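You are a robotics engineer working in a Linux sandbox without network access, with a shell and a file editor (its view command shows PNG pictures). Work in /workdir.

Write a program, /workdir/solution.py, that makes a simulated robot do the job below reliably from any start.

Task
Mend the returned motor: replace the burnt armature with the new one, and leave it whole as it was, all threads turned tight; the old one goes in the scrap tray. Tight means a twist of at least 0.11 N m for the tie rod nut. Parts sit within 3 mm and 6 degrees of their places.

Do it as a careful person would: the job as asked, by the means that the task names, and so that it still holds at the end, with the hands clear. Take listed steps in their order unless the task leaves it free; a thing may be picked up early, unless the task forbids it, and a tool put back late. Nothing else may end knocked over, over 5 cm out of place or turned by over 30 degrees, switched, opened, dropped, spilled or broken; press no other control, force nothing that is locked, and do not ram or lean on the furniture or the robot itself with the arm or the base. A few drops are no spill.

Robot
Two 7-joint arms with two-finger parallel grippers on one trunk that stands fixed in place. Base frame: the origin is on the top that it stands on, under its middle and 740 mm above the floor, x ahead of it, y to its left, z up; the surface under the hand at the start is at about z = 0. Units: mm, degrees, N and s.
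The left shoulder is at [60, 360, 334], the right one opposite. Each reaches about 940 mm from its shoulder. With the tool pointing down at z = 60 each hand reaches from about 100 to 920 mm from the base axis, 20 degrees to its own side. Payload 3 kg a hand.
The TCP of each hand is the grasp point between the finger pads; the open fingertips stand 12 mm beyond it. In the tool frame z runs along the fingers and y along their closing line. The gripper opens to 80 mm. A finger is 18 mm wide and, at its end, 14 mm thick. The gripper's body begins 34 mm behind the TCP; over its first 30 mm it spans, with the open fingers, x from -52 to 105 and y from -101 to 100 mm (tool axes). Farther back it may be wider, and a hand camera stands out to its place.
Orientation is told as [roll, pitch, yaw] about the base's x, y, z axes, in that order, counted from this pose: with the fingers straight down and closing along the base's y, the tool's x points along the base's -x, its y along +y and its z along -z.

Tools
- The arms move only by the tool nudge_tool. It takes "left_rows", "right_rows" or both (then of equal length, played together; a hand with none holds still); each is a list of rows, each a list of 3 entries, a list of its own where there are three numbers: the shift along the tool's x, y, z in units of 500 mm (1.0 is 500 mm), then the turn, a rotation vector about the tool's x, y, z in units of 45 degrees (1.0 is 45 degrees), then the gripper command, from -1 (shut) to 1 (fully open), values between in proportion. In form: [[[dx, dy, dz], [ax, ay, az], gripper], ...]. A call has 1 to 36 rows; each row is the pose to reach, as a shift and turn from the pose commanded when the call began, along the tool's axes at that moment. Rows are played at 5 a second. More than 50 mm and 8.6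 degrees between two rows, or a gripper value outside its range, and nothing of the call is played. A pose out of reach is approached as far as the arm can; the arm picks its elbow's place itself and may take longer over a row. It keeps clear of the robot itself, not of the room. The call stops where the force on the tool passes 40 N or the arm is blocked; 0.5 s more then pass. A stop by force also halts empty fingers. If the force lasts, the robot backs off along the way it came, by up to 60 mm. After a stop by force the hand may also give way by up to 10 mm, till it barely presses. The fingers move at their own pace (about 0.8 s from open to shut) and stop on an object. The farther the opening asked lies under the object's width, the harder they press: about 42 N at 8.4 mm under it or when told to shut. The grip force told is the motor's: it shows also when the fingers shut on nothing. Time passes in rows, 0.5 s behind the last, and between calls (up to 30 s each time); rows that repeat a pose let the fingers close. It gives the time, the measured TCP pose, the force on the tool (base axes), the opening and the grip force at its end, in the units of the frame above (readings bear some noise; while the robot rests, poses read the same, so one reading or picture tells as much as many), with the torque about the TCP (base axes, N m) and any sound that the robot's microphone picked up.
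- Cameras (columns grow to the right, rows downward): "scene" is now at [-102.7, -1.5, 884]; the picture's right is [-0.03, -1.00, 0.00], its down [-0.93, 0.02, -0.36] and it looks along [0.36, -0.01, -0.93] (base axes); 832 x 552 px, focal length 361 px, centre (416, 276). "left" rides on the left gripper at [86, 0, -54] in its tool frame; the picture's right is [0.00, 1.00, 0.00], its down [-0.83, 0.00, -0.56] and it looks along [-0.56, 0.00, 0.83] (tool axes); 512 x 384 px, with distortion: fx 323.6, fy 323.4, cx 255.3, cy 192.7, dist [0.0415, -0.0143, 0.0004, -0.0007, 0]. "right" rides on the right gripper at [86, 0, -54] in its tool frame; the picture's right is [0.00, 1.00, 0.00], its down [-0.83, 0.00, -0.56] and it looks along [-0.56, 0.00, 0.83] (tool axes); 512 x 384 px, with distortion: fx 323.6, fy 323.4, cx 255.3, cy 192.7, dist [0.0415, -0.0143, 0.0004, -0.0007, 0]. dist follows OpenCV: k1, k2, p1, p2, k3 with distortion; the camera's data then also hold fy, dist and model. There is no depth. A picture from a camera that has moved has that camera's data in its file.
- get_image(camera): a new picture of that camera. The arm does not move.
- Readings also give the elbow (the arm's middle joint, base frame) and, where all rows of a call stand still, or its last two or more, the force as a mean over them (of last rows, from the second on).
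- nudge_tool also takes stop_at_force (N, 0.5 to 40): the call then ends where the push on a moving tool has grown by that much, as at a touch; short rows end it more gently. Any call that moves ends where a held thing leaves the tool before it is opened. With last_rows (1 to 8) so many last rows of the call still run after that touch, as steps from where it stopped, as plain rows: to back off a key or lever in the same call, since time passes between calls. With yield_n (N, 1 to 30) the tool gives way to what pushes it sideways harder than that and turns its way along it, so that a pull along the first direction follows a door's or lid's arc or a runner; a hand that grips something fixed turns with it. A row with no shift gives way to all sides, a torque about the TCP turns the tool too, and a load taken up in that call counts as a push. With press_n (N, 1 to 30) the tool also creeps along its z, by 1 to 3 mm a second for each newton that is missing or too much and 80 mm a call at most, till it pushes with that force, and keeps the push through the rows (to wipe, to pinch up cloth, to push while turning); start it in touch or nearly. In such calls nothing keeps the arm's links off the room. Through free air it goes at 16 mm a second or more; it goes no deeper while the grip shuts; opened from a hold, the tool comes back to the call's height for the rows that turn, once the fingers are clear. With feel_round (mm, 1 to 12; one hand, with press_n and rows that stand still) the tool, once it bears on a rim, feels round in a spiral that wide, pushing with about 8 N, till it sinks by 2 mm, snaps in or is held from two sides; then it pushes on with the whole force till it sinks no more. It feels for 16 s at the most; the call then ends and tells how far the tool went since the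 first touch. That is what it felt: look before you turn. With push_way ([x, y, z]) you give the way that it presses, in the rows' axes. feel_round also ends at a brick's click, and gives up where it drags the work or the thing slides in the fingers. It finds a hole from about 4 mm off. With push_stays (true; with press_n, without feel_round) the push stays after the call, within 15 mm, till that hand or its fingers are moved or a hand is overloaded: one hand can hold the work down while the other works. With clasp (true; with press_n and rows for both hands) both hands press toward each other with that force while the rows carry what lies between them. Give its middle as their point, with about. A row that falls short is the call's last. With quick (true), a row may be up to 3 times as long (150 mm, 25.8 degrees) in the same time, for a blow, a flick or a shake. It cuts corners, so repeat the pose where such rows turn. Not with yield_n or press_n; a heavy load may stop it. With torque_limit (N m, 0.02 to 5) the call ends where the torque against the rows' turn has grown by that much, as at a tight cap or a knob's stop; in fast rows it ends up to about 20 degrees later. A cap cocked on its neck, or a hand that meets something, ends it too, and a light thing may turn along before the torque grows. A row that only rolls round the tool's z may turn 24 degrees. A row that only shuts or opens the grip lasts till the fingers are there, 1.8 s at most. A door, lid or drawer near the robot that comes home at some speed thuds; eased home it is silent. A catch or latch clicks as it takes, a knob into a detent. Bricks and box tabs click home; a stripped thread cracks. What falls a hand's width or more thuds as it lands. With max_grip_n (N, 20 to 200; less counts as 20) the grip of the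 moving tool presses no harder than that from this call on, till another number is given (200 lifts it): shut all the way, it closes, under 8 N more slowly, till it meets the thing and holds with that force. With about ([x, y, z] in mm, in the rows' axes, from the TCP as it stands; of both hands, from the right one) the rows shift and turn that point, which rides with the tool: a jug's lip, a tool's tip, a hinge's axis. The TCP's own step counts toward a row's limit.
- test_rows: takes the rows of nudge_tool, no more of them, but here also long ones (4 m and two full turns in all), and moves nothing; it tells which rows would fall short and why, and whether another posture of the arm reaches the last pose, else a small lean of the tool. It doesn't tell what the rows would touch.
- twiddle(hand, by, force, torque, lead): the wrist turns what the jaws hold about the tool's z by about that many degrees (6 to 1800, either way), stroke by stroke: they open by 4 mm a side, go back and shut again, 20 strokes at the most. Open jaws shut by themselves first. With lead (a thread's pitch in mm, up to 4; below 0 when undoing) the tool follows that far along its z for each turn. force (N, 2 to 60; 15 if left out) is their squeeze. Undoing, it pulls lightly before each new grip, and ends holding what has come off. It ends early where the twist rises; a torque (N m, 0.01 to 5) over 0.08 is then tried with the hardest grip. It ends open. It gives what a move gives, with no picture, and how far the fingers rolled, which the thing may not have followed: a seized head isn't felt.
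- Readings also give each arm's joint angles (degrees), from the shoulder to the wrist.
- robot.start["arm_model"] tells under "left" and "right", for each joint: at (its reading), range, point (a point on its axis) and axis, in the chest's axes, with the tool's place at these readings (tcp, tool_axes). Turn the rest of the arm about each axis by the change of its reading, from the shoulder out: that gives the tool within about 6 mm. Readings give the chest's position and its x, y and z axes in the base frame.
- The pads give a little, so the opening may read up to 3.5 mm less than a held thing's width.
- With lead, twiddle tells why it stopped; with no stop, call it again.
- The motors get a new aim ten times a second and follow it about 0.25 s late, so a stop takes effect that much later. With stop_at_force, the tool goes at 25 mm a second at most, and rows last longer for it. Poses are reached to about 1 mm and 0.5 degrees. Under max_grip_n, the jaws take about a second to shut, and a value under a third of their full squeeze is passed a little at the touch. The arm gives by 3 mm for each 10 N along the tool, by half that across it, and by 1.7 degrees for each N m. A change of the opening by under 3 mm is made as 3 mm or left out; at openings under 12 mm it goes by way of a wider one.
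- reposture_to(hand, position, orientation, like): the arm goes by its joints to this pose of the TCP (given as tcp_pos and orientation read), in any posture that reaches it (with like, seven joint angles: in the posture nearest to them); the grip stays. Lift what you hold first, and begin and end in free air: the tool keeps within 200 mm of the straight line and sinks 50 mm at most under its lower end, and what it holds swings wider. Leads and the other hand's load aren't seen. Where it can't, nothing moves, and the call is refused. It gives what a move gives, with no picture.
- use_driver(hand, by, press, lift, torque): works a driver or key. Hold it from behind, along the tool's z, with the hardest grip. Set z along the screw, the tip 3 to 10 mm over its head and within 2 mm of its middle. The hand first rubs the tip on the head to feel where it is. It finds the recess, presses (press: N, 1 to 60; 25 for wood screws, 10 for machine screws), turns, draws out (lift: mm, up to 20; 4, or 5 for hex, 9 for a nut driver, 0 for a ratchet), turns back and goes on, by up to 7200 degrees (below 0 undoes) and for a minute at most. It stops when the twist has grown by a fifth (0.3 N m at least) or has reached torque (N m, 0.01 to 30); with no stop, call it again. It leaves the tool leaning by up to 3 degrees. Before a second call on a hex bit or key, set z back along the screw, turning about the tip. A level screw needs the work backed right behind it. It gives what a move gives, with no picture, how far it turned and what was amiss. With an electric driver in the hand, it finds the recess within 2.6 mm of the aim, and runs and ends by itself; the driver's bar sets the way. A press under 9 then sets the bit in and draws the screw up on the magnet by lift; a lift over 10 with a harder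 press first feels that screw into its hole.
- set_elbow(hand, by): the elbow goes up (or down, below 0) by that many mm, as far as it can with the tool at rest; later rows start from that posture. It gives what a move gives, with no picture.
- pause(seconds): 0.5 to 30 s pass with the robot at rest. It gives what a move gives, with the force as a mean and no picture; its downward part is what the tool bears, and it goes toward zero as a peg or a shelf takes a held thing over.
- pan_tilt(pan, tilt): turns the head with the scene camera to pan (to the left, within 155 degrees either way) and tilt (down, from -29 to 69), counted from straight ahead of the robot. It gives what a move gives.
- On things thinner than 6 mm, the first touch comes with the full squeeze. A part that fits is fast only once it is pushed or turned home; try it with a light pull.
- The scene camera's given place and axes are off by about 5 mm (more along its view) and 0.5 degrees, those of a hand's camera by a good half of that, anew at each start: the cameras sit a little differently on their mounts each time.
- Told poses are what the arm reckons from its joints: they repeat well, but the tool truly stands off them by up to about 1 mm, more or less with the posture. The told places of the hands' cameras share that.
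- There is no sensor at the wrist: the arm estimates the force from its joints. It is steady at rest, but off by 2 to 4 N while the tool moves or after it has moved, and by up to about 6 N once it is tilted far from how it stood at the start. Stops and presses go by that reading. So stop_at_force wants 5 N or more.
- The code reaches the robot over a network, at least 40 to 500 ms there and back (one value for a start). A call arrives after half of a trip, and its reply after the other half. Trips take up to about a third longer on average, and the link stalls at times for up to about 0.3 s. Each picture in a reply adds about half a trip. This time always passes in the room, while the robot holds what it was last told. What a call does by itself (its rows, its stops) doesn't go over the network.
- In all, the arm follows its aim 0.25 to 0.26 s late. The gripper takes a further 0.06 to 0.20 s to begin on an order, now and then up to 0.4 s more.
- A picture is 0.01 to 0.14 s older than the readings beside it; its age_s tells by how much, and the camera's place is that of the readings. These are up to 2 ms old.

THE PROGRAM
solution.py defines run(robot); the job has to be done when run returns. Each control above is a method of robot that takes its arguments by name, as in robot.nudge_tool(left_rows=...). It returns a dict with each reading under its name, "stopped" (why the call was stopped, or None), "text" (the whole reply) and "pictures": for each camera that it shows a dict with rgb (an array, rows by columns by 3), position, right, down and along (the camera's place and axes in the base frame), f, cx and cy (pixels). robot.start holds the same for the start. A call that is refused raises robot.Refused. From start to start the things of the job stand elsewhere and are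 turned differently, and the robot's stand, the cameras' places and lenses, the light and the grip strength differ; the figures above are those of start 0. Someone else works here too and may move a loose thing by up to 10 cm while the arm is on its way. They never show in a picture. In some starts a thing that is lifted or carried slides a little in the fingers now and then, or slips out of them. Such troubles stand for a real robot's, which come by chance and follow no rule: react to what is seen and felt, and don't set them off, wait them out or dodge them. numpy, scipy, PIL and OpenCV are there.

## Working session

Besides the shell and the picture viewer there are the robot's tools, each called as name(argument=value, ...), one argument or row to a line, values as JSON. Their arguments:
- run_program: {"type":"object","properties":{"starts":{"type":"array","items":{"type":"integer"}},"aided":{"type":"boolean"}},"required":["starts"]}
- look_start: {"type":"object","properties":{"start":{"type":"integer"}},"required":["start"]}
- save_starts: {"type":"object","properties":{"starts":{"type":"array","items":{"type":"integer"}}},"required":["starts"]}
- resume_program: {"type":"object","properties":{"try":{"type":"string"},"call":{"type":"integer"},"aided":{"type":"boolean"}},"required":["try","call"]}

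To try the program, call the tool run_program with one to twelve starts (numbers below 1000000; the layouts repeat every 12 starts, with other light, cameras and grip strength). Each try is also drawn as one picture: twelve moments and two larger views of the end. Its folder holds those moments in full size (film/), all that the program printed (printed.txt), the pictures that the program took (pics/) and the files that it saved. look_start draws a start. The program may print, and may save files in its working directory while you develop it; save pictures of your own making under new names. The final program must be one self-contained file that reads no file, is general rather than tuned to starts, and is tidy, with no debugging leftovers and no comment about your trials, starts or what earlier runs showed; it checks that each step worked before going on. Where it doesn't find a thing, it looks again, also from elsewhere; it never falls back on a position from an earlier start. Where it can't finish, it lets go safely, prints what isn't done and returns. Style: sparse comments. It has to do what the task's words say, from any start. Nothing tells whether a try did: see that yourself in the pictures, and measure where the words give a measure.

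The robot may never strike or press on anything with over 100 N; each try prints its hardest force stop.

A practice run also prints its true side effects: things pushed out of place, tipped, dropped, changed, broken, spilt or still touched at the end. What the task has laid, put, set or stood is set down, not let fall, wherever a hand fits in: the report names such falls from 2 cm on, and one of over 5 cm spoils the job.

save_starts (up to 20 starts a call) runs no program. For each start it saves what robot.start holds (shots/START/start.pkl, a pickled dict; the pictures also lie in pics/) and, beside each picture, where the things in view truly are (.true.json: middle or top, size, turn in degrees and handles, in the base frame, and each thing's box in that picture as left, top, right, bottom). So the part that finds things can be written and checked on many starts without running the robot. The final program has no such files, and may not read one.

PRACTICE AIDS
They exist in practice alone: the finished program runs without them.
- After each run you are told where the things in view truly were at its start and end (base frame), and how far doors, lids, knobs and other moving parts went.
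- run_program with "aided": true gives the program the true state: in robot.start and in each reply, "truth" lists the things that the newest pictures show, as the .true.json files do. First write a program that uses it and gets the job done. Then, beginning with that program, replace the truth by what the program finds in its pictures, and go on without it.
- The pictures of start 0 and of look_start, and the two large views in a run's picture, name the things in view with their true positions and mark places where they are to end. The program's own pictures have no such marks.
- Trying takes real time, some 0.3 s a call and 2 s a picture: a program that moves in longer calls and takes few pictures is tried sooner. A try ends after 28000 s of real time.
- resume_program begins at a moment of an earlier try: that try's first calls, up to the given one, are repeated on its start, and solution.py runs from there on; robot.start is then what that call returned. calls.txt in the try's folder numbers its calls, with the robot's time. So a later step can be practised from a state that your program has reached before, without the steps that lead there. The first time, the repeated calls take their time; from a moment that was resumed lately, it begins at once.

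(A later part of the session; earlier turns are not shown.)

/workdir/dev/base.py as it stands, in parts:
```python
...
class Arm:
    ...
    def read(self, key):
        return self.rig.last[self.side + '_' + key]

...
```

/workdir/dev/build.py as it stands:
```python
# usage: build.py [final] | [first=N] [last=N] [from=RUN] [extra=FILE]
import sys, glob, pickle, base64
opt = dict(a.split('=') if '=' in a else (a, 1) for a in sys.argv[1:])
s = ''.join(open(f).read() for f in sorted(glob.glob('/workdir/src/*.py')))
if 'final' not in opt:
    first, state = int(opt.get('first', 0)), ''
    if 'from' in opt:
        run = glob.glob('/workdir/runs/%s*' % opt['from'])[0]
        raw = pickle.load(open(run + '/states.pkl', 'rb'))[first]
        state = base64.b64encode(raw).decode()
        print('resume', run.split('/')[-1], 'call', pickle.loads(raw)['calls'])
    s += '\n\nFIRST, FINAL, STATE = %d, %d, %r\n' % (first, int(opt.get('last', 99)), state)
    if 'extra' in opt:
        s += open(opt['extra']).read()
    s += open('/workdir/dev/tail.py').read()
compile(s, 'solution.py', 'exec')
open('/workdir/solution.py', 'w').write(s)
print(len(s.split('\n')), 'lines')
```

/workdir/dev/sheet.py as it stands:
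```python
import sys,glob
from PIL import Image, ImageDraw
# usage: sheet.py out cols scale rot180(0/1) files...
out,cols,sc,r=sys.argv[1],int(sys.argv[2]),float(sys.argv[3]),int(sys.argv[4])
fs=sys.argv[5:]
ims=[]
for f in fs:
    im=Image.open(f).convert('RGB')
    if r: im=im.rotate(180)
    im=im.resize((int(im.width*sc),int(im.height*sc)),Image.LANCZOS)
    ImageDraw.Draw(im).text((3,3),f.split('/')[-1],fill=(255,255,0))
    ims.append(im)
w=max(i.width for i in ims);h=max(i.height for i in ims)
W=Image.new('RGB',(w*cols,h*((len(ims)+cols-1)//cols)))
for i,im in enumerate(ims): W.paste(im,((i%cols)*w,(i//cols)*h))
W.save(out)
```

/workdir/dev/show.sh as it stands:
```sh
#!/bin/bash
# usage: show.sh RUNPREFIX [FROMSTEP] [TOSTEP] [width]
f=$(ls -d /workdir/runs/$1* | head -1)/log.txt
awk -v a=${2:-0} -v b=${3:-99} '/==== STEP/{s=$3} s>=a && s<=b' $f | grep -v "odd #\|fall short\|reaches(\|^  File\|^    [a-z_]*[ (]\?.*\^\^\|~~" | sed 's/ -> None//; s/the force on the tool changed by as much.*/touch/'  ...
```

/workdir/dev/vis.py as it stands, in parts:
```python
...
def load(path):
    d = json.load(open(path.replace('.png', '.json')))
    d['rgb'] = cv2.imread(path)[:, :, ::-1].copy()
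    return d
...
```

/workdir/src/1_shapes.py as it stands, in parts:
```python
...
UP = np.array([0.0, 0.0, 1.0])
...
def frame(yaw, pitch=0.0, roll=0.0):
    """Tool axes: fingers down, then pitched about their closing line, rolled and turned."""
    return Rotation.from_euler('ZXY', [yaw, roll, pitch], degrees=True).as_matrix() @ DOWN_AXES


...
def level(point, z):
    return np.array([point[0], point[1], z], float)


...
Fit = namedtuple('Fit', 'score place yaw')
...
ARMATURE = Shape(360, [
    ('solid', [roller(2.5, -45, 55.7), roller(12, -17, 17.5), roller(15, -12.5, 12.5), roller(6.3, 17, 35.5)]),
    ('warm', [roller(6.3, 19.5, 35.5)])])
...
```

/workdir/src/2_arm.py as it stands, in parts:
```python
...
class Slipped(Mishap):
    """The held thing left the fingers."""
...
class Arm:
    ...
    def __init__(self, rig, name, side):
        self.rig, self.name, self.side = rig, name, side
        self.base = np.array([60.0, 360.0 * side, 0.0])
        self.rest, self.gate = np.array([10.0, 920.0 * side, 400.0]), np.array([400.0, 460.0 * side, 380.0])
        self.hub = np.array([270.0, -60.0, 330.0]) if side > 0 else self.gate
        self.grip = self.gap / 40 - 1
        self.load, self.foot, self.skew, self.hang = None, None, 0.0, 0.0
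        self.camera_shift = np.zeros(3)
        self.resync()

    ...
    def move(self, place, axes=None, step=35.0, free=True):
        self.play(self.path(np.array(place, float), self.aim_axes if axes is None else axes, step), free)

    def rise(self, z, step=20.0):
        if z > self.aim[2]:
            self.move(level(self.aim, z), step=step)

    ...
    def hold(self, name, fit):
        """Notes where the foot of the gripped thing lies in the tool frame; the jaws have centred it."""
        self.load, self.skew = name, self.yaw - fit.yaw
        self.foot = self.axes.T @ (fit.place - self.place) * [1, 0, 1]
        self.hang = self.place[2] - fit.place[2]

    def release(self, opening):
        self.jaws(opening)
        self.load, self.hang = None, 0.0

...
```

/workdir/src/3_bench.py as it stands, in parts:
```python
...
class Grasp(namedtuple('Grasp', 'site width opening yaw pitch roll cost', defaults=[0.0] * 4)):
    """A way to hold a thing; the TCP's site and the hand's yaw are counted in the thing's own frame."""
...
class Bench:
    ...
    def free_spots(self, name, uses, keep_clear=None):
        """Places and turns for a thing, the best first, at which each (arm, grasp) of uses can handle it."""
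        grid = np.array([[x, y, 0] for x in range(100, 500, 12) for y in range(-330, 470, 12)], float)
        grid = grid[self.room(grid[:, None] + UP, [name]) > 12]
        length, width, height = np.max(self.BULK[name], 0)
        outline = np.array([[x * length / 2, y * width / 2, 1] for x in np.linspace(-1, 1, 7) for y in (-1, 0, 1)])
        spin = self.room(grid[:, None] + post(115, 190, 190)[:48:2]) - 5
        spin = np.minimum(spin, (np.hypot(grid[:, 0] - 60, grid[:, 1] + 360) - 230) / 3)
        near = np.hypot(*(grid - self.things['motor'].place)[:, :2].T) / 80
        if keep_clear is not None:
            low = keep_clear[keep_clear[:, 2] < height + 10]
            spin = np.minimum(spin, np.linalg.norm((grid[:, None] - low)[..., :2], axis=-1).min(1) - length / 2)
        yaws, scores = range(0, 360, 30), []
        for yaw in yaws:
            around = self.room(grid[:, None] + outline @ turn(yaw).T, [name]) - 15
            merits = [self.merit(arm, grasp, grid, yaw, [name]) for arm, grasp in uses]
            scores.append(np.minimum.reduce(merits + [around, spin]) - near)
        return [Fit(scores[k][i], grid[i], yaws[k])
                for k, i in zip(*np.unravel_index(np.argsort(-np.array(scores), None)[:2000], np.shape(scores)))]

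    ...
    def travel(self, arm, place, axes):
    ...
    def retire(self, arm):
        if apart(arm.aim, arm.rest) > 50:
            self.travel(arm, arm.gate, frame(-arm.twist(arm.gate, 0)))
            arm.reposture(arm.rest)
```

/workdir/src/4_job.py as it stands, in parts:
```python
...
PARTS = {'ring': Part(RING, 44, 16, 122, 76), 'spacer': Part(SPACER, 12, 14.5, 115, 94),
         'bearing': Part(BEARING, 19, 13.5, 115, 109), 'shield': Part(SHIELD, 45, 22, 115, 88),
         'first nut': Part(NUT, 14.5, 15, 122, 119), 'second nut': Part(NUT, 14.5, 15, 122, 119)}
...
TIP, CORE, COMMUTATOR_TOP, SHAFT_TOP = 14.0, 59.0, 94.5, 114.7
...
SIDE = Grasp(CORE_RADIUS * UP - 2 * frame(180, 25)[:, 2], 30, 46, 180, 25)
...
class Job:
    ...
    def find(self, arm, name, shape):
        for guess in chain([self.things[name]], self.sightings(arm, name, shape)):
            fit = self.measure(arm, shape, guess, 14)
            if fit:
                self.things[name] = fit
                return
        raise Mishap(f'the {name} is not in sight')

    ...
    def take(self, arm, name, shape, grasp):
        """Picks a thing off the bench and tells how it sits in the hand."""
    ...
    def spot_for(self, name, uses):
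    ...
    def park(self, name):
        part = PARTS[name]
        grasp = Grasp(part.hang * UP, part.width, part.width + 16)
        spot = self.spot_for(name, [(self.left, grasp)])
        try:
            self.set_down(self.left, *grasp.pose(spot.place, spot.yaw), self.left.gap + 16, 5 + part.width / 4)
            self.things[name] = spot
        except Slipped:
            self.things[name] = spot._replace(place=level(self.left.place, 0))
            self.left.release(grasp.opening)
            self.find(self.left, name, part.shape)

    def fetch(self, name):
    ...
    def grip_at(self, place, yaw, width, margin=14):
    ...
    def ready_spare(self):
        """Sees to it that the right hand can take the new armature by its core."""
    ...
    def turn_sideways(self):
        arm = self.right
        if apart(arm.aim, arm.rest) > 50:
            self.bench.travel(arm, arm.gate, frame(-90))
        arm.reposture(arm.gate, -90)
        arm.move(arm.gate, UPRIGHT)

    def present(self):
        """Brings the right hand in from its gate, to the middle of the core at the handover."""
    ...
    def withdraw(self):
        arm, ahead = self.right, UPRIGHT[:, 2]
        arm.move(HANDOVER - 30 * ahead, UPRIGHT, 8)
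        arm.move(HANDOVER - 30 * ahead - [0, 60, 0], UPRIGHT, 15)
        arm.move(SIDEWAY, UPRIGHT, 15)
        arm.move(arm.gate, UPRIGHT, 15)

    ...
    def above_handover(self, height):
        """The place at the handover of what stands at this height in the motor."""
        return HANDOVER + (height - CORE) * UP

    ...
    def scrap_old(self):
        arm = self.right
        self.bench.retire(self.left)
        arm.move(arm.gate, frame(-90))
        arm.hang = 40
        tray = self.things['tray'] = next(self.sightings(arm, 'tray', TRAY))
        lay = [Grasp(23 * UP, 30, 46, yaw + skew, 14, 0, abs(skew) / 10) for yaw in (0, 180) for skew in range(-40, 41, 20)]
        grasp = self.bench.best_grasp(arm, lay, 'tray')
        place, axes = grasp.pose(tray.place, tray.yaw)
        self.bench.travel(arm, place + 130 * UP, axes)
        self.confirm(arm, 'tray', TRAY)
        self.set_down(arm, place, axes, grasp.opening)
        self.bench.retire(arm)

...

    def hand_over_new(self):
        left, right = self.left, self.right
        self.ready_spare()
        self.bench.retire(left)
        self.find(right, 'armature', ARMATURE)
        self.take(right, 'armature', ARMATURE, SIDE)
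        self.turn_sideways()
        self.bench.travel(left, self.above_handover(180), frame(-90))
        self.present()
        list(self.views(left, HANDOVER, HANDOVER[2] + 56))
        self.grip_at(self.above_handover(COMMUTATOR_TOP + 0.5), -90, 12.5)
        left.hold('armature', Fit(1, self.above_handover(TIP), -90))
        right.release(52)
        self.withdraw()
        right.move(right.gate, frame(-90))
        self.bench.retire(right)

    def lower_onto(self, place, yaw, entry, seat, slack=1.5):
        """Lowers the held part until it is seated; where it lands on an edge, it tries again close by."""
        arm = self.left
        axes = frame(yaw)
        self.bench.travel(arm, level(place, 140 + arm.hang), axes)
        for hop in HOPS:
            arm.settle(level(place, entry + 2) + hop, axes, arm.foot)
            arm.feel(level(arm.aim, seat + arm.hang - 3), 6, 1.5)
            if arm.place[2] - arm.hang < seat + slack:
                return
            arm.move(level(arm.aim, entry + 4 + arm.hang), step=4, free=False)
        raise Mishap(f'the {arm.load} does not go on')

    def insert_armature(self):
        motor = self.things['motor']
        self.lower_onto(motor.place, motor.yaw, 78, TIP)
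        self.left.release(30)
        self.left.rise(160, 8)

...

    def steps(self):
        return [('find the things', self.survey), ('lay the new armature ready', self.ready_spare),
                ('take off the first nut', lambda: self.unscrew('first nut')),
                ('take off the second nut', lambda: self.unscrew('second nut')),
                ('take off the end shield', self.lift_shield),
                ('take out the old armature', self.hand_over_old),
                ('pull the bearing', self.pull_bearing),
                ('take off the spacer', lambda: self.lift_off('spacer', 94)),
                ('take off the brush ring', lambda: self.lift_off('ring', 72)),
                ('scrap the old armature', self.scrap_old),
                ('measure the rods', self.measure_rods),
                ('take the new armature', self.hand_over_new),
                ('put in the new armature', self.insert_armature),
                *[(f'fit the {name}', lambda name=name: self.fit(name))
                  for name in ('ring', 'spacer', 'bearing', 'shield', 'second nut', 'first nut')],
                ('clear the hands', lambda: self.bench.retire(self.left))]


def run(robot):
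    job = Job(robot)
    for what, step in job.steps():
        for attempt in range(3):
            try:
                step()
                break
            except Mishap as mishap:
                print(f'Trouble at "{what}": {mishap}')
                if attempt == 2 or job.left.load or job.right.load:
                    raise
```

```bash
cd /workdir && dev/show.sh 028 | head -150
```

```text
 ==== STEP 9 scrap the old armature after call 306 t 567.1
 > scrap_old()
  L.reposture([270. -60. 330.]) | #319 t574 p[270.1 -60.6 329.8] ypr[-108.2    0.3    0.1] e[0. 0. 0.] F[-1.9 -0.5  0.6] T0.00 gap 59.8/0 j[ 62   1   0 -44]
  L.reposture([ 10. 920. 400.]) | #322 t583 p[  9.8 919.8 399.4] ypr[50.2  0.1  0.1] e[0. 0. 0.] F[ 1.  -1.5  0.7] T0.06 gap 59.8/0 j[-84 -10   0 -44]
  R.look() ->  | #327 t597 p[311.8 303.4 251.8] ypr[-160.2    9.9   -0.1] e[-0.02  0.33  0.01] F[-1.1  2.9  0.6] T0.08 gap 29.2/42 j[  51   23  -24 -115]
        truth motor housing [210.0, 0.0, 76.0] yaw -90.0 tilt 0
        truth new armature [447.0, 320.0, 15.0] yaw -120.0 tilt 90
        truth brush ring [141.0, -147.0, 6.0] yaw -149.0 tilt 0
        truth brass spacer [220.0, -171.0, 4.0] yaw 0.0 tilt 0
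        truth rear bearing [436.0, 262.0, 4.0] yaw -150.0 tilt 0
        truth end shield [220.0, 142.0, 14.0] yaw -60.0 tilt 0
        truth tie rod nut [148.0, -109.0, 7.0] yaw -126.0 tilt 0
        truth tie rod nut [196.0, -134.0, 7.0] yaw 91.0 tilt 0
        truth burnt armature [317.0, 305.0, 248.0] yaw 19.0 tilt 105
        truth scrap tray [304.0, 300.0, 4.0] yaw -63.0 tilt None
        truth scrap tray [304.0, 300.0, 15.0] yaw -63.0 tilt 0
  search(TRAY [303.31 299.87   0.  ] 160 <function Job.sightings.<locals>.<lambda> at 0x7fa18bd03c40>) -> Fit(0.85 [304.36 301.22   0.  ] 116.4) 
  best_grasp(R [10] tray) -> Grasp([ 0.  0. 23.] [30. 46.  0. 14.  0.  0.]) 
  > confirm(R tray TRAY)
   R.look() ->  | #332 t606 p[304.1 301.3 152.8] ypr[116.6  14.1   0.1] e[-0.14  0.09 -0.14] F[-0.4 -0.5  1.1] T0.28 gap 29.2/42 j[ 35  63 -61 -19]
         truth burnt armature [307.0, 296.0, 150.0] yaw -64.0 tilt 101
  > set_down(R [304.36 301.22  23.  ] ypr[116.4  14.    0. ] 46)
   R.feel([304.36 301.22  21.  ]) -> False | #335 t617 p[304.8 301.1  22.3] ypr[116.6  14.2   0.2] e[ 0.44 -0.12  1.3 ] F[-0.7 -2.3  5.2] T0.12 gap 29.2/42 j[ 37  58 -68 -17]
   R.release(46) | #336 t618 p[304.8 301.1  22.3] ypr[116.7  14.2   0.2] e[ 0.44 -0.12  1.3 ] F[-0.6 -1.3  2.1] T0.13 gap 46.2/0 j[ 37  58 -68 -17]
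  R.reposture([ 400. -460.  380.]) | #341 t636 p[ 400.4 -459.8  380.4] ypr[28.4  0.   0. ] e[0. 0. 0.] F[-2.6 -1.6  2.1] T0.02 gap 46.2/0 j[-17   0   0 -45]
  R.reposture([  10. -920.  400.]) | #344 t640 p[   9.2 -920.   399.2] ypr[-50.2   0.1   0. ] e[0. 0. 0.] F[0.5 0.  3.5] T0.07 gap 46.2/0 j[-87  -8   0 -45]
 ==== STEP 10 measure the rods after call 344 t 639.9
 > measure_rods()
  > measure(L RODS Fit(0.72 [210.73  -0.17   0.  ] -90.0))
   L.reposture([400. 460. 380.]) | #345 t643 p[399.9 459.6 380. ] ypr[-28.5  -0.1   0.2] e[0. 0. 0.] F[-1.5  1.1  1.3] T-0.11 gap 59.8/0 j[-17   0   0 -45]
   L.reposture([270. -60. 330.]) | #346 t646 p[269.6 -60.3 330.4] ypr[-108.5   -0.1    0. ] e[0. 0. 0.] F[1.5 0.2 0.4] T0.06 gap 59.8/0 j[ 61   1   0 -45]
   L.look() ->  | #349 t649 p[211.3  -0.1 177.3] ypr[-22.1   0.2   0.2] e[ 0.27 -0.   -0.43] F[-0.4 -0.9  1.1] T0.09 gap 59.8/0 j[52 15  5 41]
         truth burnt armature [306.0, 300.0, 19.0] yaw 14.0 tilt 90
   locate(RODS Fit(0.72 [210.73  -0.17   0.  ] -90.0) 8.00) -> Fit(0.82 [211.17  -0.01   0.  ] -89.6) 
   L.look() ->  | #352 t655 p[210.9  -0.1 177.6] ypr[157.5   0.   -0.2] e[ 0.07  0.   -0.29] F[-0.9  0.   0.8] T0.13 gap 59.8/0 j[  73   -6   -2 -133]
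   locate(RODS Fit(0.82 [211.17  -0.01   0.  ] -89.6) 8.00) -> Fit(0.77 [212.14  -0.44   0.  ] -89.8) 
  < measure -> Fit(0.77 [211.66  -0.23   0.  ] -89.7) 
 ==== STEP 11 take the new armature after call 352 t 655.0
 > hand_over_new()
  > ready_spare()
   > find(L armature ARMATURE)
    > measure(L ARMATURE Fit(0.65 [452.84 316.67   0.  ] 149.9) 14)
     L.look() ->  | #355 t661 p[451.8 317.5  85.4] ypr[-141.2   -0.1   -0.1] e[-0.14  0.34 -0.25] F[-1.8 -0.3  2.7] T0.09 gap 59.8/0 j[  41  -31   15 -146]
     locate(ARMATURE Fit(0.65 [452.84 316.67   0.  ] 149.9) 14) -> Fit(0.64 [453.64 316.72   0.  ] 149.9) 
     L.look() ->  | #358 t668 p[452.9 316.9  86. ] ypr[38.8  0.1  0.1] e[ 0.08  0.17 -0.01] F[-0.6 -1.1  1. ] T-0.01 gap 59.8/0 j[ 78 -63  45  12]
     locate(ARMATURE Fit(0.64 [453.64 316.72   0.  ] 149.9) 14) -> Fit(0.78 [452.57 317.34   0.  ] 150.0) 
    < measure -> Fit(0.64 [453.1  317.03   0.  ] 150.0) 
   best_grasp(L [240] armature) -> Grasp([-36.    0.   17.5] [  5.  19. 180.   0.   0.   8.]) 
   > take(L armature ARMATURE Grasp([-36.    0.   17.5] [  5.  19. 180.   0.   0.   8.]))
    > confirm(L armature ARMATURE)
     L.look() ->  | #364 t673 p[484.3 299.5  62.2] ypr[-29.9   0.1   0.2] e[ 0.08  0.38 -0.26] F[-0.5 -0.1  0.8] T0.20 gap 18.9/0 j[ 56 -40  41 -51]
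    L.feel([484.26 299.    17.5 ]) -> False | #365 t679 p[484.5 298.8  17.8] ypr[-29.9   0.1   0.2] e[ 0.24 -0.2   0.3 ] F[-0.6  0.1  2.8] T0.23 gap 18.9/0 j[ 47 -29  51 -59]
    L.close_on(5) | #366 t680 p[484.6 298.9  18. ] ypr[-29.9   0.1   0.3] e[ 0.34 -0.1   0.5 ] F[-0.3  0.1  2.8] T0.23 gap 4.0/42 j[ 47 -29  51 -59]
    L.hold(armature Fit(0.64 [453.1  317.03   0.  ] 150.0)) | #366 t680 p[484.6 298.9  18. ] ypr[-29.9   0.1   0.3] e[ 0.34 -0.1   0.5 ] F[-0.3  0.1  2.8] T0.23 gap 4.0/42 j[ 47 -29  51 -59]
   > spot_for(armature ((L Grasp([-36.    0.   17.5] [  5.  19. 180.   0.   0.   0.])) (R Grasp([-0.85  0.   16.81] [ 30.  46. 180.  25.   0.   0.]))))
    L.reposture([270. -60. 330.]) | #370 t691 p[270.2 -59.7 330. ] ypr[-108.2    0.     0.3] e[0. 0. 0.] F[-1.   0.2  0.4] T0.30 gap 4.0/42 j[ 62   1   0 -44]
   < spot_for -> Fit(12.90 [448. 354.   0.] 30.0) 
   > set_down(L [416.82 336.    17.5 ] ypr[-150.    0.    0.] 19)
       STOP #375 nudge_tool stopped in row 19 (left hand): touch
    L.feel([416.82 336.    15.5 ]) -> True | #375 t703 p[416.5 335.1  18. ] ypr[-150.     0.1   -0.1] e[0. 0. 0.] F[-2.2 -1.1  1.1] T0.10 gap 4.0/42 j[  29  -14   51 -184]
    L.release(19) | #376 t704 p[416.6 335.   17.8] ypr[-150.4   -0.2   -0.3] e[ 0.1 -0.1 -0.2] F[-2.  -0.1  0.4] T0.02 gap 18.9/0 j[  30  -14   50 -184]
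   > find(L armature ARMATURE)
    > measure(L ARMATURE Fit(12.90 [448. 354.   0.] 30.0) 14)
     L.look() ->  | #380 t707 p[448.4 354.5  85.8] ypr[-135.8   -0.5   -0.1] e[ 0.22  0.3  -0.08] F[-2.5  0.1  1.4] T-0.08 gap 18.9/0 j[  52  -46   24 -152]
           truth new armature [454.0, 358.0, 15.0] yaw 120.0 tilt 90
     locate(ARMATURE Fit(12.90 [448. 354.   0.] 30.0) 14) -> Fit(0.54 [449.7  354.76   0.  ] 29.6) 
     L.look() ->  | #383 t714 p[448.2 353.9  85.9] ypr[44.2 -0.1 -0.1] e[ 0.17 -0.08 -0.08] F[-1.8  0.2  0. ] T0.02 gap 18.9/0 j[ 84 -71  61   2]
     locate(ARMATURE Fit(0.54 [449.7  354.76   0.  ] 29.6) 14) -> Fit(0.50 [448.93 353.87   0.  ] 30.1) 
    < measure -> Fit(0.50 [449.32 354.32   0.  ] 29.8) 
  L.reposture([270. -60. 330.]) | #386 t725 p[270.2 -59.5 330.2] ypr[-108.3   -0.1    0. ] e[0. 0. 0.] F[0.  0.4 1. ] T0.09 gap 18.9/0 j[ 62   0   0 -45]
  L.reposture([ 10. 920. 400.]) | #389 t734 p[  9.5 919.6 399.8] ypr[50.3  0.1 -0.1] e[0. 0. 0.] F[-0.4 -0.7  0.2] T-0.04 gap 18.9/0 j[-82 -12   0 -44]
  > find(R armature ARMATURE)
   > measure(R ARMATURE Fit(0.50 [449.32 354.32   0.  ] 29.8) 14)
    R.reposture([ 400. -460.  380.]) | #390 t737 p[ 400.  -459.7  380. ] ypr[28.7  0.1 -0.3] e[0. 0. 0.] F[-0.3 -2.   1.7] T0.09 gap 46.2/0 j[-17   0   0 -45]
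    R.reposture([ 400. -460.  380.]) | #403 t741 p[ 400.  -460.   379.8] ypr[28.6 -0.  -0.2] e[0. 0. 0.] F[-0.1 -2.3  1. ] T0.17 gap 46.2/0 j[-15   0   0 -44]
    !! measure(R ARMATURE Fit(0.50 [449.32 354.32   0.  ] 29.8) 14) the right hand finds no way to its aim 
   !! find(R armature ARMATURE) the right hand finds no way to its aim 
  !! hand_over_new() the right hand finds no way to its aim 
 ==== STEP 11 take the new armature after call 413 t 741.1
 > hand_over_new()
  > ready_spare()
  > find(R armature ARMATURE)
   > measure(R ARMATURE Fit(0.50 [449.32 354.32   0.  ] 29.8) 14)
    R.reposture([ 400. -460.  380.]) | #426 t747 p[ 399.8 -460.2  379.7] ypr[28.5  0.  -0.1] e[0. 0. 0.] F[-0.6 -1.8  1.3] T0.09 gap 46.2/0 j[-17   0   0 -45]
    !! measure(R ARMATURE Fit(0.50 [449.32 354.32   0.  ] 29.8) 14) the right hand finds no way to its aim 
   !! find(R armature ARMATURE) the right hand finds no way to its aim 
  !! hand_over_new() the right hand finds no way to its aim 
 ==== STEP 11 take the new armature after call 436 t 747.2
 > hand_over_new()
  > ready_spare()
  > find(R armature ARMATURE)
   > measure(R ARMATURE Fit(0.50 [449.32 354.32   0.  ] 29.8) 14)
    R.reposture([ 400. -460.  380.]) | #449 t754 p[ 399.8 -459.9  379.7] ypr[28.6 -0.  -0.1] e[0. 0. 0.] F[-0.6 -1.9  1.2] T0.09 gap 46.2/0 j[-17   0   0 -45]
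    !! measure(R ARMATURE Fit(0.50 [449.32 354.32   0.  ] 29.8) 14) the right hand finds no way to its aim 
   !! find(R armature ARMATURE) the right hand finds no way to its aim 
  !! hand_over_new() the right hand finds no way to its aim 
 ==== CRASH Traceback (most recent call last):
    _run(robot)
    step()
    return step()
    r = f(self, *a, **k)
    self.find(right, 'armature', ARMATURE)
    r = f(self, *a, **k)
    fit = self.measure(arm, shape, guess, 14)
    r = f(self, *a, **k)
    for view in self.views(arm, guess.place, guess.place[2] + top):
    self.bench.travel(arm, over, frame(yaw, max(0.0, 27 - np.degrees(np.arctan2(86, over[2] + 54 - top)))))
    self.cross(arm, place, axes)
    raise Mishap(f'the {arm.name} hand finds no way to its aim')
<run_path>.Mishap: the right hand finds no way to its aim
```

```bash
cd /workdir
python - <<'EOF'
p='src/4_job.py'; s=open(p).read()
old=s[s.index("    def hand_over_new(self):"):s.index("    def lower_onto")]
new='''    def hand_over_new(self):
        left, right = self.left, self.right
        self.bench.retire(right)
        self.find(left, 'armature', ARMATURE)
        self.ready_spare()
        self.bench.retire(left)
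        self.take(right, 'armature', ARMATURE, SIDE)
        self.turn_sideways()
        self.bench.travel(left, self.above_handover(180), frame(180))
        self.present()
        self.grip_at(self.above_handover(SHAFT_TOP - 3), 180, 5, 24)
        right.release(52)
        left.hold('armature', Fit(1, self.above_handover(TIP), 0))
        left.foot[:2] = 0
        self.withdraw()
        right.move(right.gate, frame(-90))
        self.bench.retire(right)

'''
s=s.replace(old,new)
s=s.replace("self.lower_onto(motor.place, motor.yaw, 78, TIP)","self.lower_onto(motor.place, motor.yaw, 50, TIP, 4)")
open(p,'w').write(s)
p='src/3_bench.py'; s=open(p).read()
s=s.replace("axis=-1).min(1) - length / 2)","axis=-1).min(1) - length / 2 - 10)")
open(p,'w').write(s)
EOF
python - <<'EOF'
import pickle
st=pickle.load(open('/workdir/runs/028_start0/states.pkl','rb'))
print({k:pickle.loads(v)['calls'] for k,v in st.items()})
EOF
python dev/build.py first=11 from=028_start0
```

```text
{9: 306, 10: 344, 11: 352}
resume 028_start0 call 352
1245 lines
```

resume_program(
  try="028_start0",
  call=352,
  aided=true,
)

```text
start 0: the program ran to its end; ended at 771 s after 57 calls; force stops 0; side effects: none; picture: runs/029_start0/film.png
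truly, at the start (base frame, mm): motor housing middle [210.0, 0.0, 76.0], turned -90.0 degrees; new armature middle [131.0, -195.0, 15.0], turned -110.0 degrees; brush ring middle [210.0, 0.0, 82.0], turned -90.0 degrees; end shield middle [210.0, 0.0, 101.0], turned -90.0 degrees; tie rod nut middle [210.0, 31.0, 122.0], turned -90.0 degrees; tie rod nut middle [210.0, -31.0, 122.0], turned -90.0 degrees; scrap tray top [304.0, 300.0, 4.0], turned -63.0 degrees; returned motor leaflet middle [400.0, -90.0, 133.0], turned -89.0 degrees; parts bin middle [545.0, 520.0, 35.0], turned -90.0 degrees; scrap tray middle [304.0, 300.0, 15.0], turned -63.0 degrees
truly, at the end (base frame, mm): motor housing middle [210.0, 0.0, 76.0], turned -90.0 degrees; new armature middle [391.0, 322.0, 20.0], turned 92.0 degrees; brush ring middle [141.0, -147.0, 6.0], turned -149.0 degrees; rear bearing middle [436.0, 262.0, 4.0], turned -150.0 degrees; end shield middle [220.0, 142.0, 14.0], turned -60.0 degrees; tie rod nut middle [148.0, -109.0, 7.0], turned -126.0 degrees; tie rod nut middle [196.0, -134.0, 7.0], turned 91.0 degrees; burnt armature middle [300.0, 299.0, 19.0], turned -154.0 degrees; scrap tray top [301.0, 298.0, 4.0], turned -64.0 degrees; scrap tray middle [301.0, 298.0, 15.0], turned -64.0 degrees; parts bin middle [545.0, 520.0, 35.0], turned -90.0 degrees
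Trouble at "take the new armature": it slipped out of the right hand
CRASH 0)))
    ~~~~~~~~~~^^^^^^^^^^^^^^^^^^^^^^^^^^^^^^^^^^^^^^^^^^^^^
  File "solution.py", line 616, in cross
    arm.play(poses)
    ~~~~~~~~^^^^^^^
  File "solution.py", line 362, in play
    raise Slipped(f'it slipped out of the {self.name} hand')
<run_path>.Slipped: it slipped out of the right hand
```

```bash
cd /workdir && dev/show.sh 029 | grep -v "reposture\|L.look" | tail -n +22 | head -150
```

```text
    > confirm(L armature ARMATURE)
    L.feel([484.18 298.95  17.5 ]) -> False | #371 t690 p[484.2 299.3  17.1] ypr[-30.1   0.1   0. ] e[ 0.02  0.35 -0.4 ] F[-0.7  0.5  3.2] T0.16 gap 18.9/0 j[ 47 -30  53 -60]
    L.close_on(5) | #372 t691 p[484.2 299.2  17.2] ypr[-30.1   0.1   0. ] e[ 0.02  0.25 -0.3 ] F[-0.7  0.4  3.2] T0.16 gap 4.0/42 j[ 47 -30  53 -60]
    L.hold(armature Fit(0.63 [453.03 316.99   0.  ] 149.9)) | #372 t691 p[484.2 299.2  17.2] ypr[-30.1   0.1   0. ] e[ 0.02  0.25 -0.3 ] F[-0.7  0.4  3.2] T0.16 gap 4.0/42 j[ 47 -30  53 -60]
   > spot_for(armature ((L Grasp([-36.    0.   17.5] [  5.  19. 180.   0.   0.   0.])) (R Grasp([-0.85  0.   16.81] [ 30.  46. 180.  25.   0.   0.]))))
   < spot_for -> Fit(12.90 [448. 354.   0.] 30.0) 
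   > set_down(L [416.82 336.    17.5 ] ypr[-150.    0.    0.] 19)
    L.feel([416.82 336.    15.5 ]) -> False | #381 t714 p[417.4 335.6  17.1] ypr[-150.2    0.4   -0.1] e[ 0.58 -0.4   1.6 ] F[-1.2  1.   3.8] T0.09 gap 4.0/42 j[  29  -13   52 -185]
    L.release(19) | #382 t715 p[416.9 335.5  15.9] ypr[-150.2    0.5   -0.1] e[ 0.08 -0.5   0.4 ] F[-1.   1.2  1.1] T0.09 gap 18.9/0 j[  29  -13   53 -186]
   > find(L armature ARMATURE)
    > measure(L ARMATURE Fit(12.90 [448. 354.   0.] 30.0) 14)
           truth new armature [454.0, 357.0, 15.0] yaw 120.0 tilt 90
     locate(ARMATURE Fit(12.90 [448. 354.   0.] 30.0) 14) -> Fit(0.56 [450.56 353.55   0.  ] 29.4) 
     locate(ARMATURE Fit(0.56 [450.56 353.55   0.  ] 29.4) 14) -> Fit(0.49 [449.47 352.8    0.  ] 29.8) 
    < measure -> Fit(0.49 [450.02 353.17   0.  ] 29.6) 
  > take(R armature ARMATURE Grasp([-0.85  0.   16.81] [ 30.  46. 180.  25.   0.   0.]))
   > confirm(R armature ARMATURE)
    R.look() ->  | #401 t760 p[449.9 351.9  61.8] ypr[-150.3   25.2    0.1] e[ 0.13 -0.56  0.08] F[0.1 1.  3.5] T-0.09 gap 46.2/0 j[  46   24  -56 -114]
   R.feel([449.28 352.76  16.81]) -> False | #402 t765 p[449.5 351.9  16.5] ypr[-150.3   25.2    0.1] e[ 0.22 -0.86 -0.31] F[-0.2  0.5  3.6] T0.00 gap 46.2/0 j[  47   22  -57 -113]
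   R.close_on(30) | #403 t766 p[449.5 351.9  16.6] ypr[-150.4   25.2    0.2] e[ 0.22 -0.86 -0.21] F[-0.1 -0.2  3.8] T0.00 gap 29.2/42 j[  47   22  -57 -113]
   R.hold(armature Fit(0.49 [450.02 353.17   0.  ] 29.6)) | #403 t766 p[449.5 351.9  16.6] ypr[-150.4   25.2    0.2] e[ 0.22 -0.86 -0.21] F[-0.1 -0.2  3.8] T0.00 gap 29.2/42 j[  47   22  -57
  > turn_sideways()
      STOP #406 nudge_tool stopped in row 5 (right hand): the held thing left the tool; the commanded pose is now the measured one
   !! turn_sideways() it slipped out of the right hand 
  !! hand_over_new() it slipped out of the right hand 
 ==== CRASH Traceback (most recent call last):
    _run(robot)
    step()
    return step()
    r = f(self, *a, **k)
    self.turn_sideways()
    r = f(self, *a, **k)
    self.bench.travel(arm, arm.gate, frame(-90))
    self.enter(arm)
    self.straighten(arm)
    self.cross(arm, arm.hub, frame(-arm.twist(arm.hub, 0)))
    arm.play(poses)
    raise Slipped(f'it slipped out of the {self.name} hand')
<run_path>.Slipped: it slipped out of the right hand

       truth new armature [391.0, 322.0, 20.0] yaw 92.0 tilt 68
       truth burnt armature [300.0, 299.0, 19.0] yaw -154.0 tilt 90
       truth scrap tray [301.0, 298.0, 15.0] yaw -64.0 tilt 0
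       truth brush ring [141.0, -147.0, 6.0] yaw -149.0 tilt 0
       truth tie rod nut [148.0, -109.0, 7.0] yaw -126.0 tilt 0
       truth tie rod nut [196.0, -134.0, 7.0] yaw 91.0 tilt 0
       truth scrap tray [301.0, 298.0, 4.0] yaw -64.0 tilt None
```

```bash
cd /workdir && ls runs/029_start0/pics | grep png | tail -4; tail -8 runs/029_start0/calls.txt; f=($(ls runs/029_start0/pics/*.png | tail -4)); python dev/sheet.py /tmp/s.png 2 1.0 0 ${f[0]} ${f[2]} ${f[3]}; cat runs/029_start0/pics/$(basename ${f[2]} .png).json | head -c 500
```

```text
451_right.png
457_left.png
458_right.png
459_scene.png
402 765.2 s nudge_tool
403 766.3 s nudge_tool
404 768.1 s nudge_tool
405 768.5 s test_rows
406 770.2 s nudge_tool
407 770.4 s get_image
408 770.6 s get_image
409 770.9 s get_image
{"position": [497.9, 379.7, 260.9], "right": [0.4933, -0.8699, 0.0037], "down": [-0.8596, -0.4868, 0.1553], "along": [-0.1332, -0.0798, -0.9878], "f": 323.6, "cx": 255.3, "cy": 192.7, "fy": 323.4, "dist": [0.0415, -0.0143, 0.0004, -0.0007, 0], "model": "radial", "age_s": 0.037}
```

View /tmp/s.png

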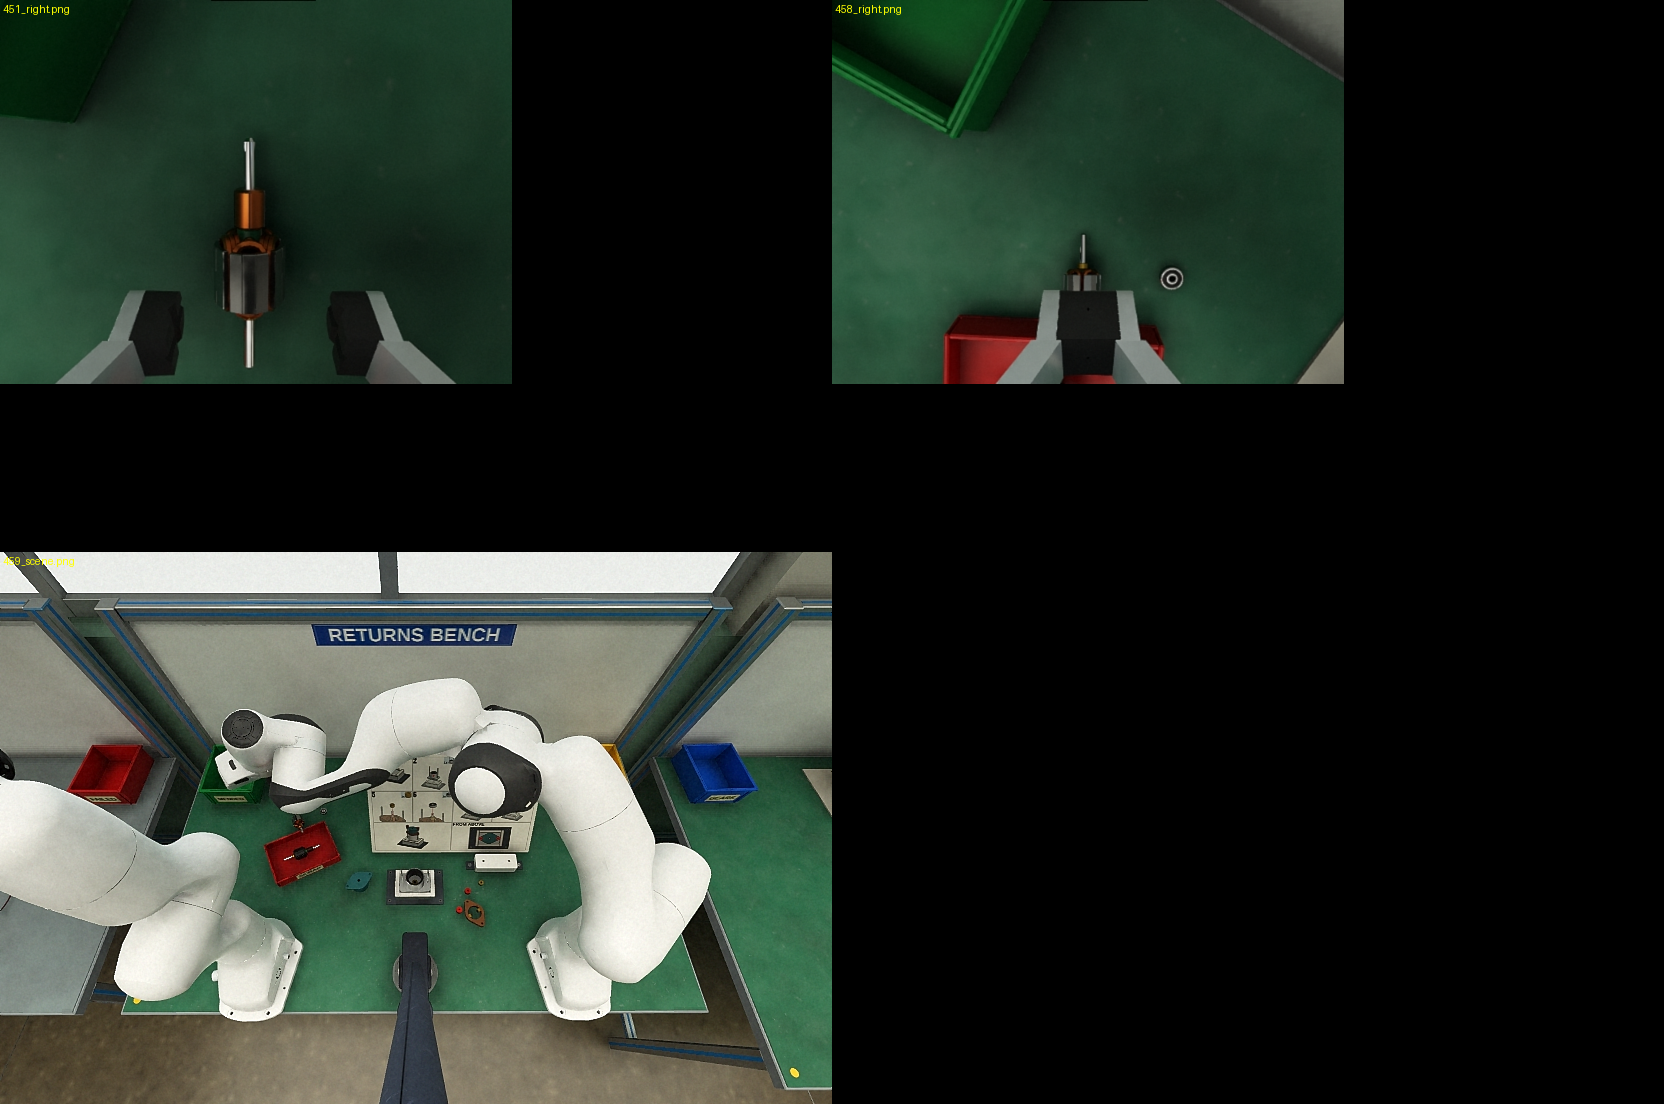

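```bash
cd /workdir
python - <<'EOF'
p='src/2_arm.py'; s=open(p).read()
s=s.replace('''                raise Slipped(f'it slipped out of the {self.name} hand')''','''                self.lost, self.load, self.hang = self.load, None, 0.0
                raise Slipped(f'the {self.lost} slipped out of the {self.name} hand')''')
s=s.replace("self.load, self.foot, self.skew, self.hang = None, None, 0.0, 0.0","self.load, self.lost, self.foot, self.skew, self.hang = None, None, None, 0.0, 0.0")
open(p,'w').write(s)
p='src/4_job.py'; s=open(p).read()
s=s.replace('''            self.left.release(grasp.opening)
            self.find''','''            self.left.release(grasp.opening)
            self.left.lost = None
            self.find''')
s=s.replace('''    def steps(self):
        return [('find the things', self.survey), ('lay the new armature ready', self.ready_spare),''','''    def plan_bench(self):
        self.ready_spare()
        for name in ('ring', 'shield'):
            self.things[name] = self.spot_for(name, [(self.left, Grasp(PARTS[name].hang * UP, 44, 60))])

    def recover(self):
        for arm in (self.left, self.right):
            if arm.lost:
                self.things[arm.lost] = Fit(0, level(arm.place, 0), 0)
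                arm.lost = None
                arm.release(30)
        if self.left.load in PARTS:
            self.left.rise(165, 5)
            self.park(self.left.load)

    def steps(self):
        return [('find the things', self.survey), ('lay the new armature ready', self.plan_bench),''')
s=s.replace('''                step()
                break
            except Mishap as mishap:
                print(f'Trouble at "{what}": {mishap}')
                if attempt == 2 or job.left.load or job.right.load:''','''                if attempt:
                    job.recover()
                step()
                break
            except Mishap as mishap:
                print(f'Trouble at "{what}": {mishap}')
                if attempt == 2 or 'armature' in f'{job.left.load}{job.right.load}':''')
s=s.replace('''        self.find(left, 'armature', ARMATURE)
        self.ready_spare()
        self.bench.retire(left)''','''        self.find(left, 'armature', ARMATURE)
        self.ready_spare()
        self.bench.retire(left)''')
s=s.replace("        arm.hang = 40\n","        arm.load, arm.hang = 'old armature', 40\n")
open(p,'w').write(s)
EOF
python dev/build.py
```

```text
1264 lines
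```

run_program(
  starts=[2,7,11,3],
  aided=true,
)

```text
start 2: the program ran to its end; ended at 1090 s after 556 calls; force stops 0; side effects: none; picture: runs/030_start2/film.png
truly, at the start (base frame, mm): motor housing middle [210.0, -150.0, 76.0], turned -90.0 degrees; new armature middle [332.0, -263.0, 15.0], turned 130.0 degrees; brush ring middle [210.0, -150.0, 82.0], turned -90.0 degrees; end shield middle [210.0, -150.0, 101.0], turned -90.0 degrees; tie rod nut middle [210.0, -119.0, 122.0], turned -90.0 degrees; tie rod nut middle [210.0, -181.0, 122.0], turned -90.0 degrees; scrap tray top [204.0, 197.0, 4.0], turned -124.0 degrees; returned motor leaflet middle [501.0, -91.0, 133.0], turned -91.0 degrees; scrap tray middle [204.0, 197.0, 15.0], turned -124.0 degrees
truly, at the end (base frame, mm): motor housing middle [211.0, -150.0, 76.0], turned -90.0 degrees; new armature middle [211.0, -149.0, 64.0], turned 135.0 degrees; brush ring middle [211.0, -150.0, 82.0], turned -90.0 degrees; rear bearing middle [219.0, 42.0, 4.0], turned -119.0 degrees; tie rod nut middle [195.0, -6.0, 7.0], turned -97.0 degrees; burnt armature middle [206.0, 197.0, 19.0], turned -174.0 degrees; scrap tray top [204.0, 197.0, 4.0], turned -124.0 degrees; returned motor leaflet middle [501.0, -91.0, 133.0], turned -91.0 degrees; scrap tray middle [204.0, 197.0, 15.0], turned -124.0 degrees
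Trouble at "take off the brush ring": the ring slipped out of the left hand
Trouble at "take the new armature": the armature slipped out of the right hand
Trouble at "take the new armature": the armature slipped out of the right hand
Trouble at "fit the ring": the ring slipped out of the left hand
Trouble at "fit the ring": the ring is not in sight
Trouble at "fit the ring": the hand has no room to take the ring
CRASH                           ~~~~~~~~~~~~~~~~~~~~~^^^^^^^^^^^^^^^^^^^^^^^^^
  File "solution.py", line 1157, in g
    r = f(self, *a, **k)
  File "solution.py", line 548, in best_grasp
    raise Mishap(f'the hand has no room to take the {name}')
<run_path>.Mishap: the hand has no room to take the ring

start 7: the program ran to its end; ended at 1222 s after 593 calls; force stops 2, the hardest at 58 N; side effects: rm bearing is still touched; picture: runs/030_start7/film.png
truly, at the start (base frame, mm): motor housing middle [210.0, 50.0, 76.0], turned -90.0 degrees; new armature middle [236.0, -38.0, 15.0], turned -162.0 degrees; brush ring middle [210.0, 50.0, 82.0], turned -90.0 degrees; end shield middle [210.0, 50.0, 101.0], turned -90.0 degrees; tie rod nut middle [210.0, 81.0, 122.0], turned -90.0 degrees; tie rod nut middle [210.0, 19.0, 122.0], turned -90.0 degrees; scrap tray top [321.0, 361.0, 4.0], turned -87.0 degrees; returned motor leaflet middle [457.0, -4.0, 133.0], turned -78.0 degrees; parts bin middle [545.0, 570.0, 35.0], turned -90.0 degrees; scrap tray middle [321.0, 361.0, 15.0], turned -87.0 degrees
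truly, at the end (base frame, mm): motor housing middle [210.0, 50.0, 76.0], turned -90.0 degrees; new armature middle [353.0, -311.0, 50.0], turned 162.0 degrees; brush ring middle [353.0, -314.0, 64.0], turned -94.0 degrees; brass spacer middle [355.0, -313.0, 84.0], turned -92.0 degrees; rear bearing middle [356.0, -314.0, 91.0], turned 90.0 degrees; end shield middle [173.0, -102.0, 14.0], turned -60.0 degrees; tie rod nut middle [304.0, -31.0, 7.0], turned -32.0 degrees; tie rod nut middle [341.0, -199.0, 7.0], turned -33.0 degrees; parts bin middle [545.0, -470.0, 35.0], turned -90.0 degrees; returned motor leaflet middle [457.0, -4.0, 133.0], turned -78.0 degrees
Trouble at "fit the spacer": reposture_to was refused: it found no way there; nothing moved
Trouble at "fit the bearing": the bearing does not go on
Trouble at "fit the bearing": the left hand met something
Trouble at "fit the bearing": the left hand met something
CRASH , place + 35 * UP, axes)
    ~~~~~~~~~~~~~~~~~^^^^^^^^^^^^^^^^^^^^^^^^^^^^
  File "solution.py", line 637, in travel
    arm.play(poses)
    ~~~~~~~~^^^^^^^
  File "solution.py", line 367, in play
    raise Mishap(f'the {self.name} hand met something')
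<run_path>.Mishap: the left hand met something

start 11: the program ran to its end; ended at 2 s after 6 calls; force stops 0; side effects: none; picture: runs/030_start11/film.png
truly, at the start (base frame, mm): motor housing middle [210.0, -50.0, 76.0], turned -90.0 degrees; new armature middle [299.0, -141.0, 15.0], turned 100.0 degrees; brush ring middle [210.0, -50.0, 82.0], turned -90.0 degrees; end shield middle [210.0, -50.0, 101.0], turned -90.0 degrees; tie rod nut middle [210.0, -19.0, 122.0], turned -90.0 degrees; tie rod nut middle [210.0, -81.0, 122.0], turned -90.0 degrees; scrap tray top [135.0, 157.0, 4.0], turned -77.0 degrees; returned motor leaflet middle [522.0, 32.0, 133.0], turned -89.0 degrees; parts bin middle [545.0, 470.0, 35.0], turned -90.0 degrees
truly, at the end (base frame, mm): motor housing middle [210.0, -50.0, 76.0], turned -90.0 degrees; new armature middle [299.0, -141.0, 15.0], turned 100.0 degrees; brush ring middle [210.0, -50.0, 82.0], turned -90.0 degrees; end shield middle [210.0, -50.0, 101.0], turned -90.0 degrees; tie rod nut middle [210.0, -19.0, 122.0], turned -90.0 degrees; tie rod nut middle [210.0, -81.0, 122.0], turned -90.0 degrees; scrap tray top [135.0, 157.0, 4.0], turned -77.0 degrees; returned motor leaflet middle [522.0, 32.0, 133.0], turned -89.0 degrees; parts bin middle [545.0, 470.0, 35.0], turned -90.0 degrees
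Trouble at "find the things": nudge_tool was refused: 1.0025 is not a number from -1 to 1
Trouble at "find the things": nudge_tool was refused: 1.0025 is not a number from -1 to 1
Trouble at "find the things": nudge_tool was refused: 1.0025 is not a number from -1 to 1
CRASH ', **self.rows(batch), **options)
  File "solution.py", line 1195, in call
    r = _call(self, control, **arguments)
  File "solution.py", line 457, in call
    raise Mishap(f'{control} was refused: {refusal}') from None
<run_path>.Mishap: nudge_tool was refused: 1.0025 is not a number from -1 to 1

start 3: the program ran to its end; ended at 100 s after 118 calls; force stops 0; side effects: none; picture: runs/030_start3/film.png
truly, at the start (base frame, mm): motor housing middle [210.0, -150.0, 76.0], turned -90.0 degrees; new armature middle [324.0, -341.0, 15.0], turned -110.0 degrees; brush ring middle [210.0, -150.0, 82.0], turned -90.0 degrees; end shield middle [210.0, -150.0, 101.0], turned -90.0 degrees; tie rod nut middle [210.0, -119.0, 122.0], turned -90.0 degrees; tie rod nut middle [210.0, -181.0, 122.0], turned -90.0 degrees; scrap tray top [216.0, 120.0, 4.0], turned -80.0 degrees; returned motor leaflet middle [493.0, -195.0, 133.0], turned -88.0 degrees; parts bin middle [545.0, -670.0, 35.0], turned -90.0 degrees
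truly, at the end (base frame, mm): motor housing middle [210.0, -150.0, 76.0], turned -90.0 degrees; new armature middle [327.0, -412.0, 15.0], turned 2.0 degrees; brush ring middle [210.0, -150.0, 82.0], turned -90.0 degrees; end shield middle [210.0, -150.0, 101.0], turned -90.0 degrees; tie rod nut middle [210.0, -119.0, 122.0], turned -90.0 degrees; tie rod nut middle [210.0, -181.0, 122.0], turned -90.0 degrees; scrap tray top [216.0, 120.0, 4.0], turned -80.0 degrees; returned motor leaflet middle [493.0, -195.0, 133.0], turned -88.0 degrees; scrap tray middle [216.0, 120.0, 15.0], turned -80.0 degrees
Trouble at "lay the new armature ready": the left hand finds no way to its aim
Trouble at "lay the new armature ready": the left hand finds no way to its aim
Trouble at "lay the new armature ready": the left hand finds no way to its aim
CRASH ^^^^^^^^^^^^^^^^^^^^^^^^^^^^
  File "solution.py", line 640, in travel
    self.cross(arm, place, axes)
    ~~~~~~~~~~^^^^^^^^^^^^^^^^^^
  File "solution.py", line 616, in cross
    raise Mishap(f'the {arm.name} hand finds no way to its aim')
<run_path>.Mishap: the left hand finds no way to its aim
```

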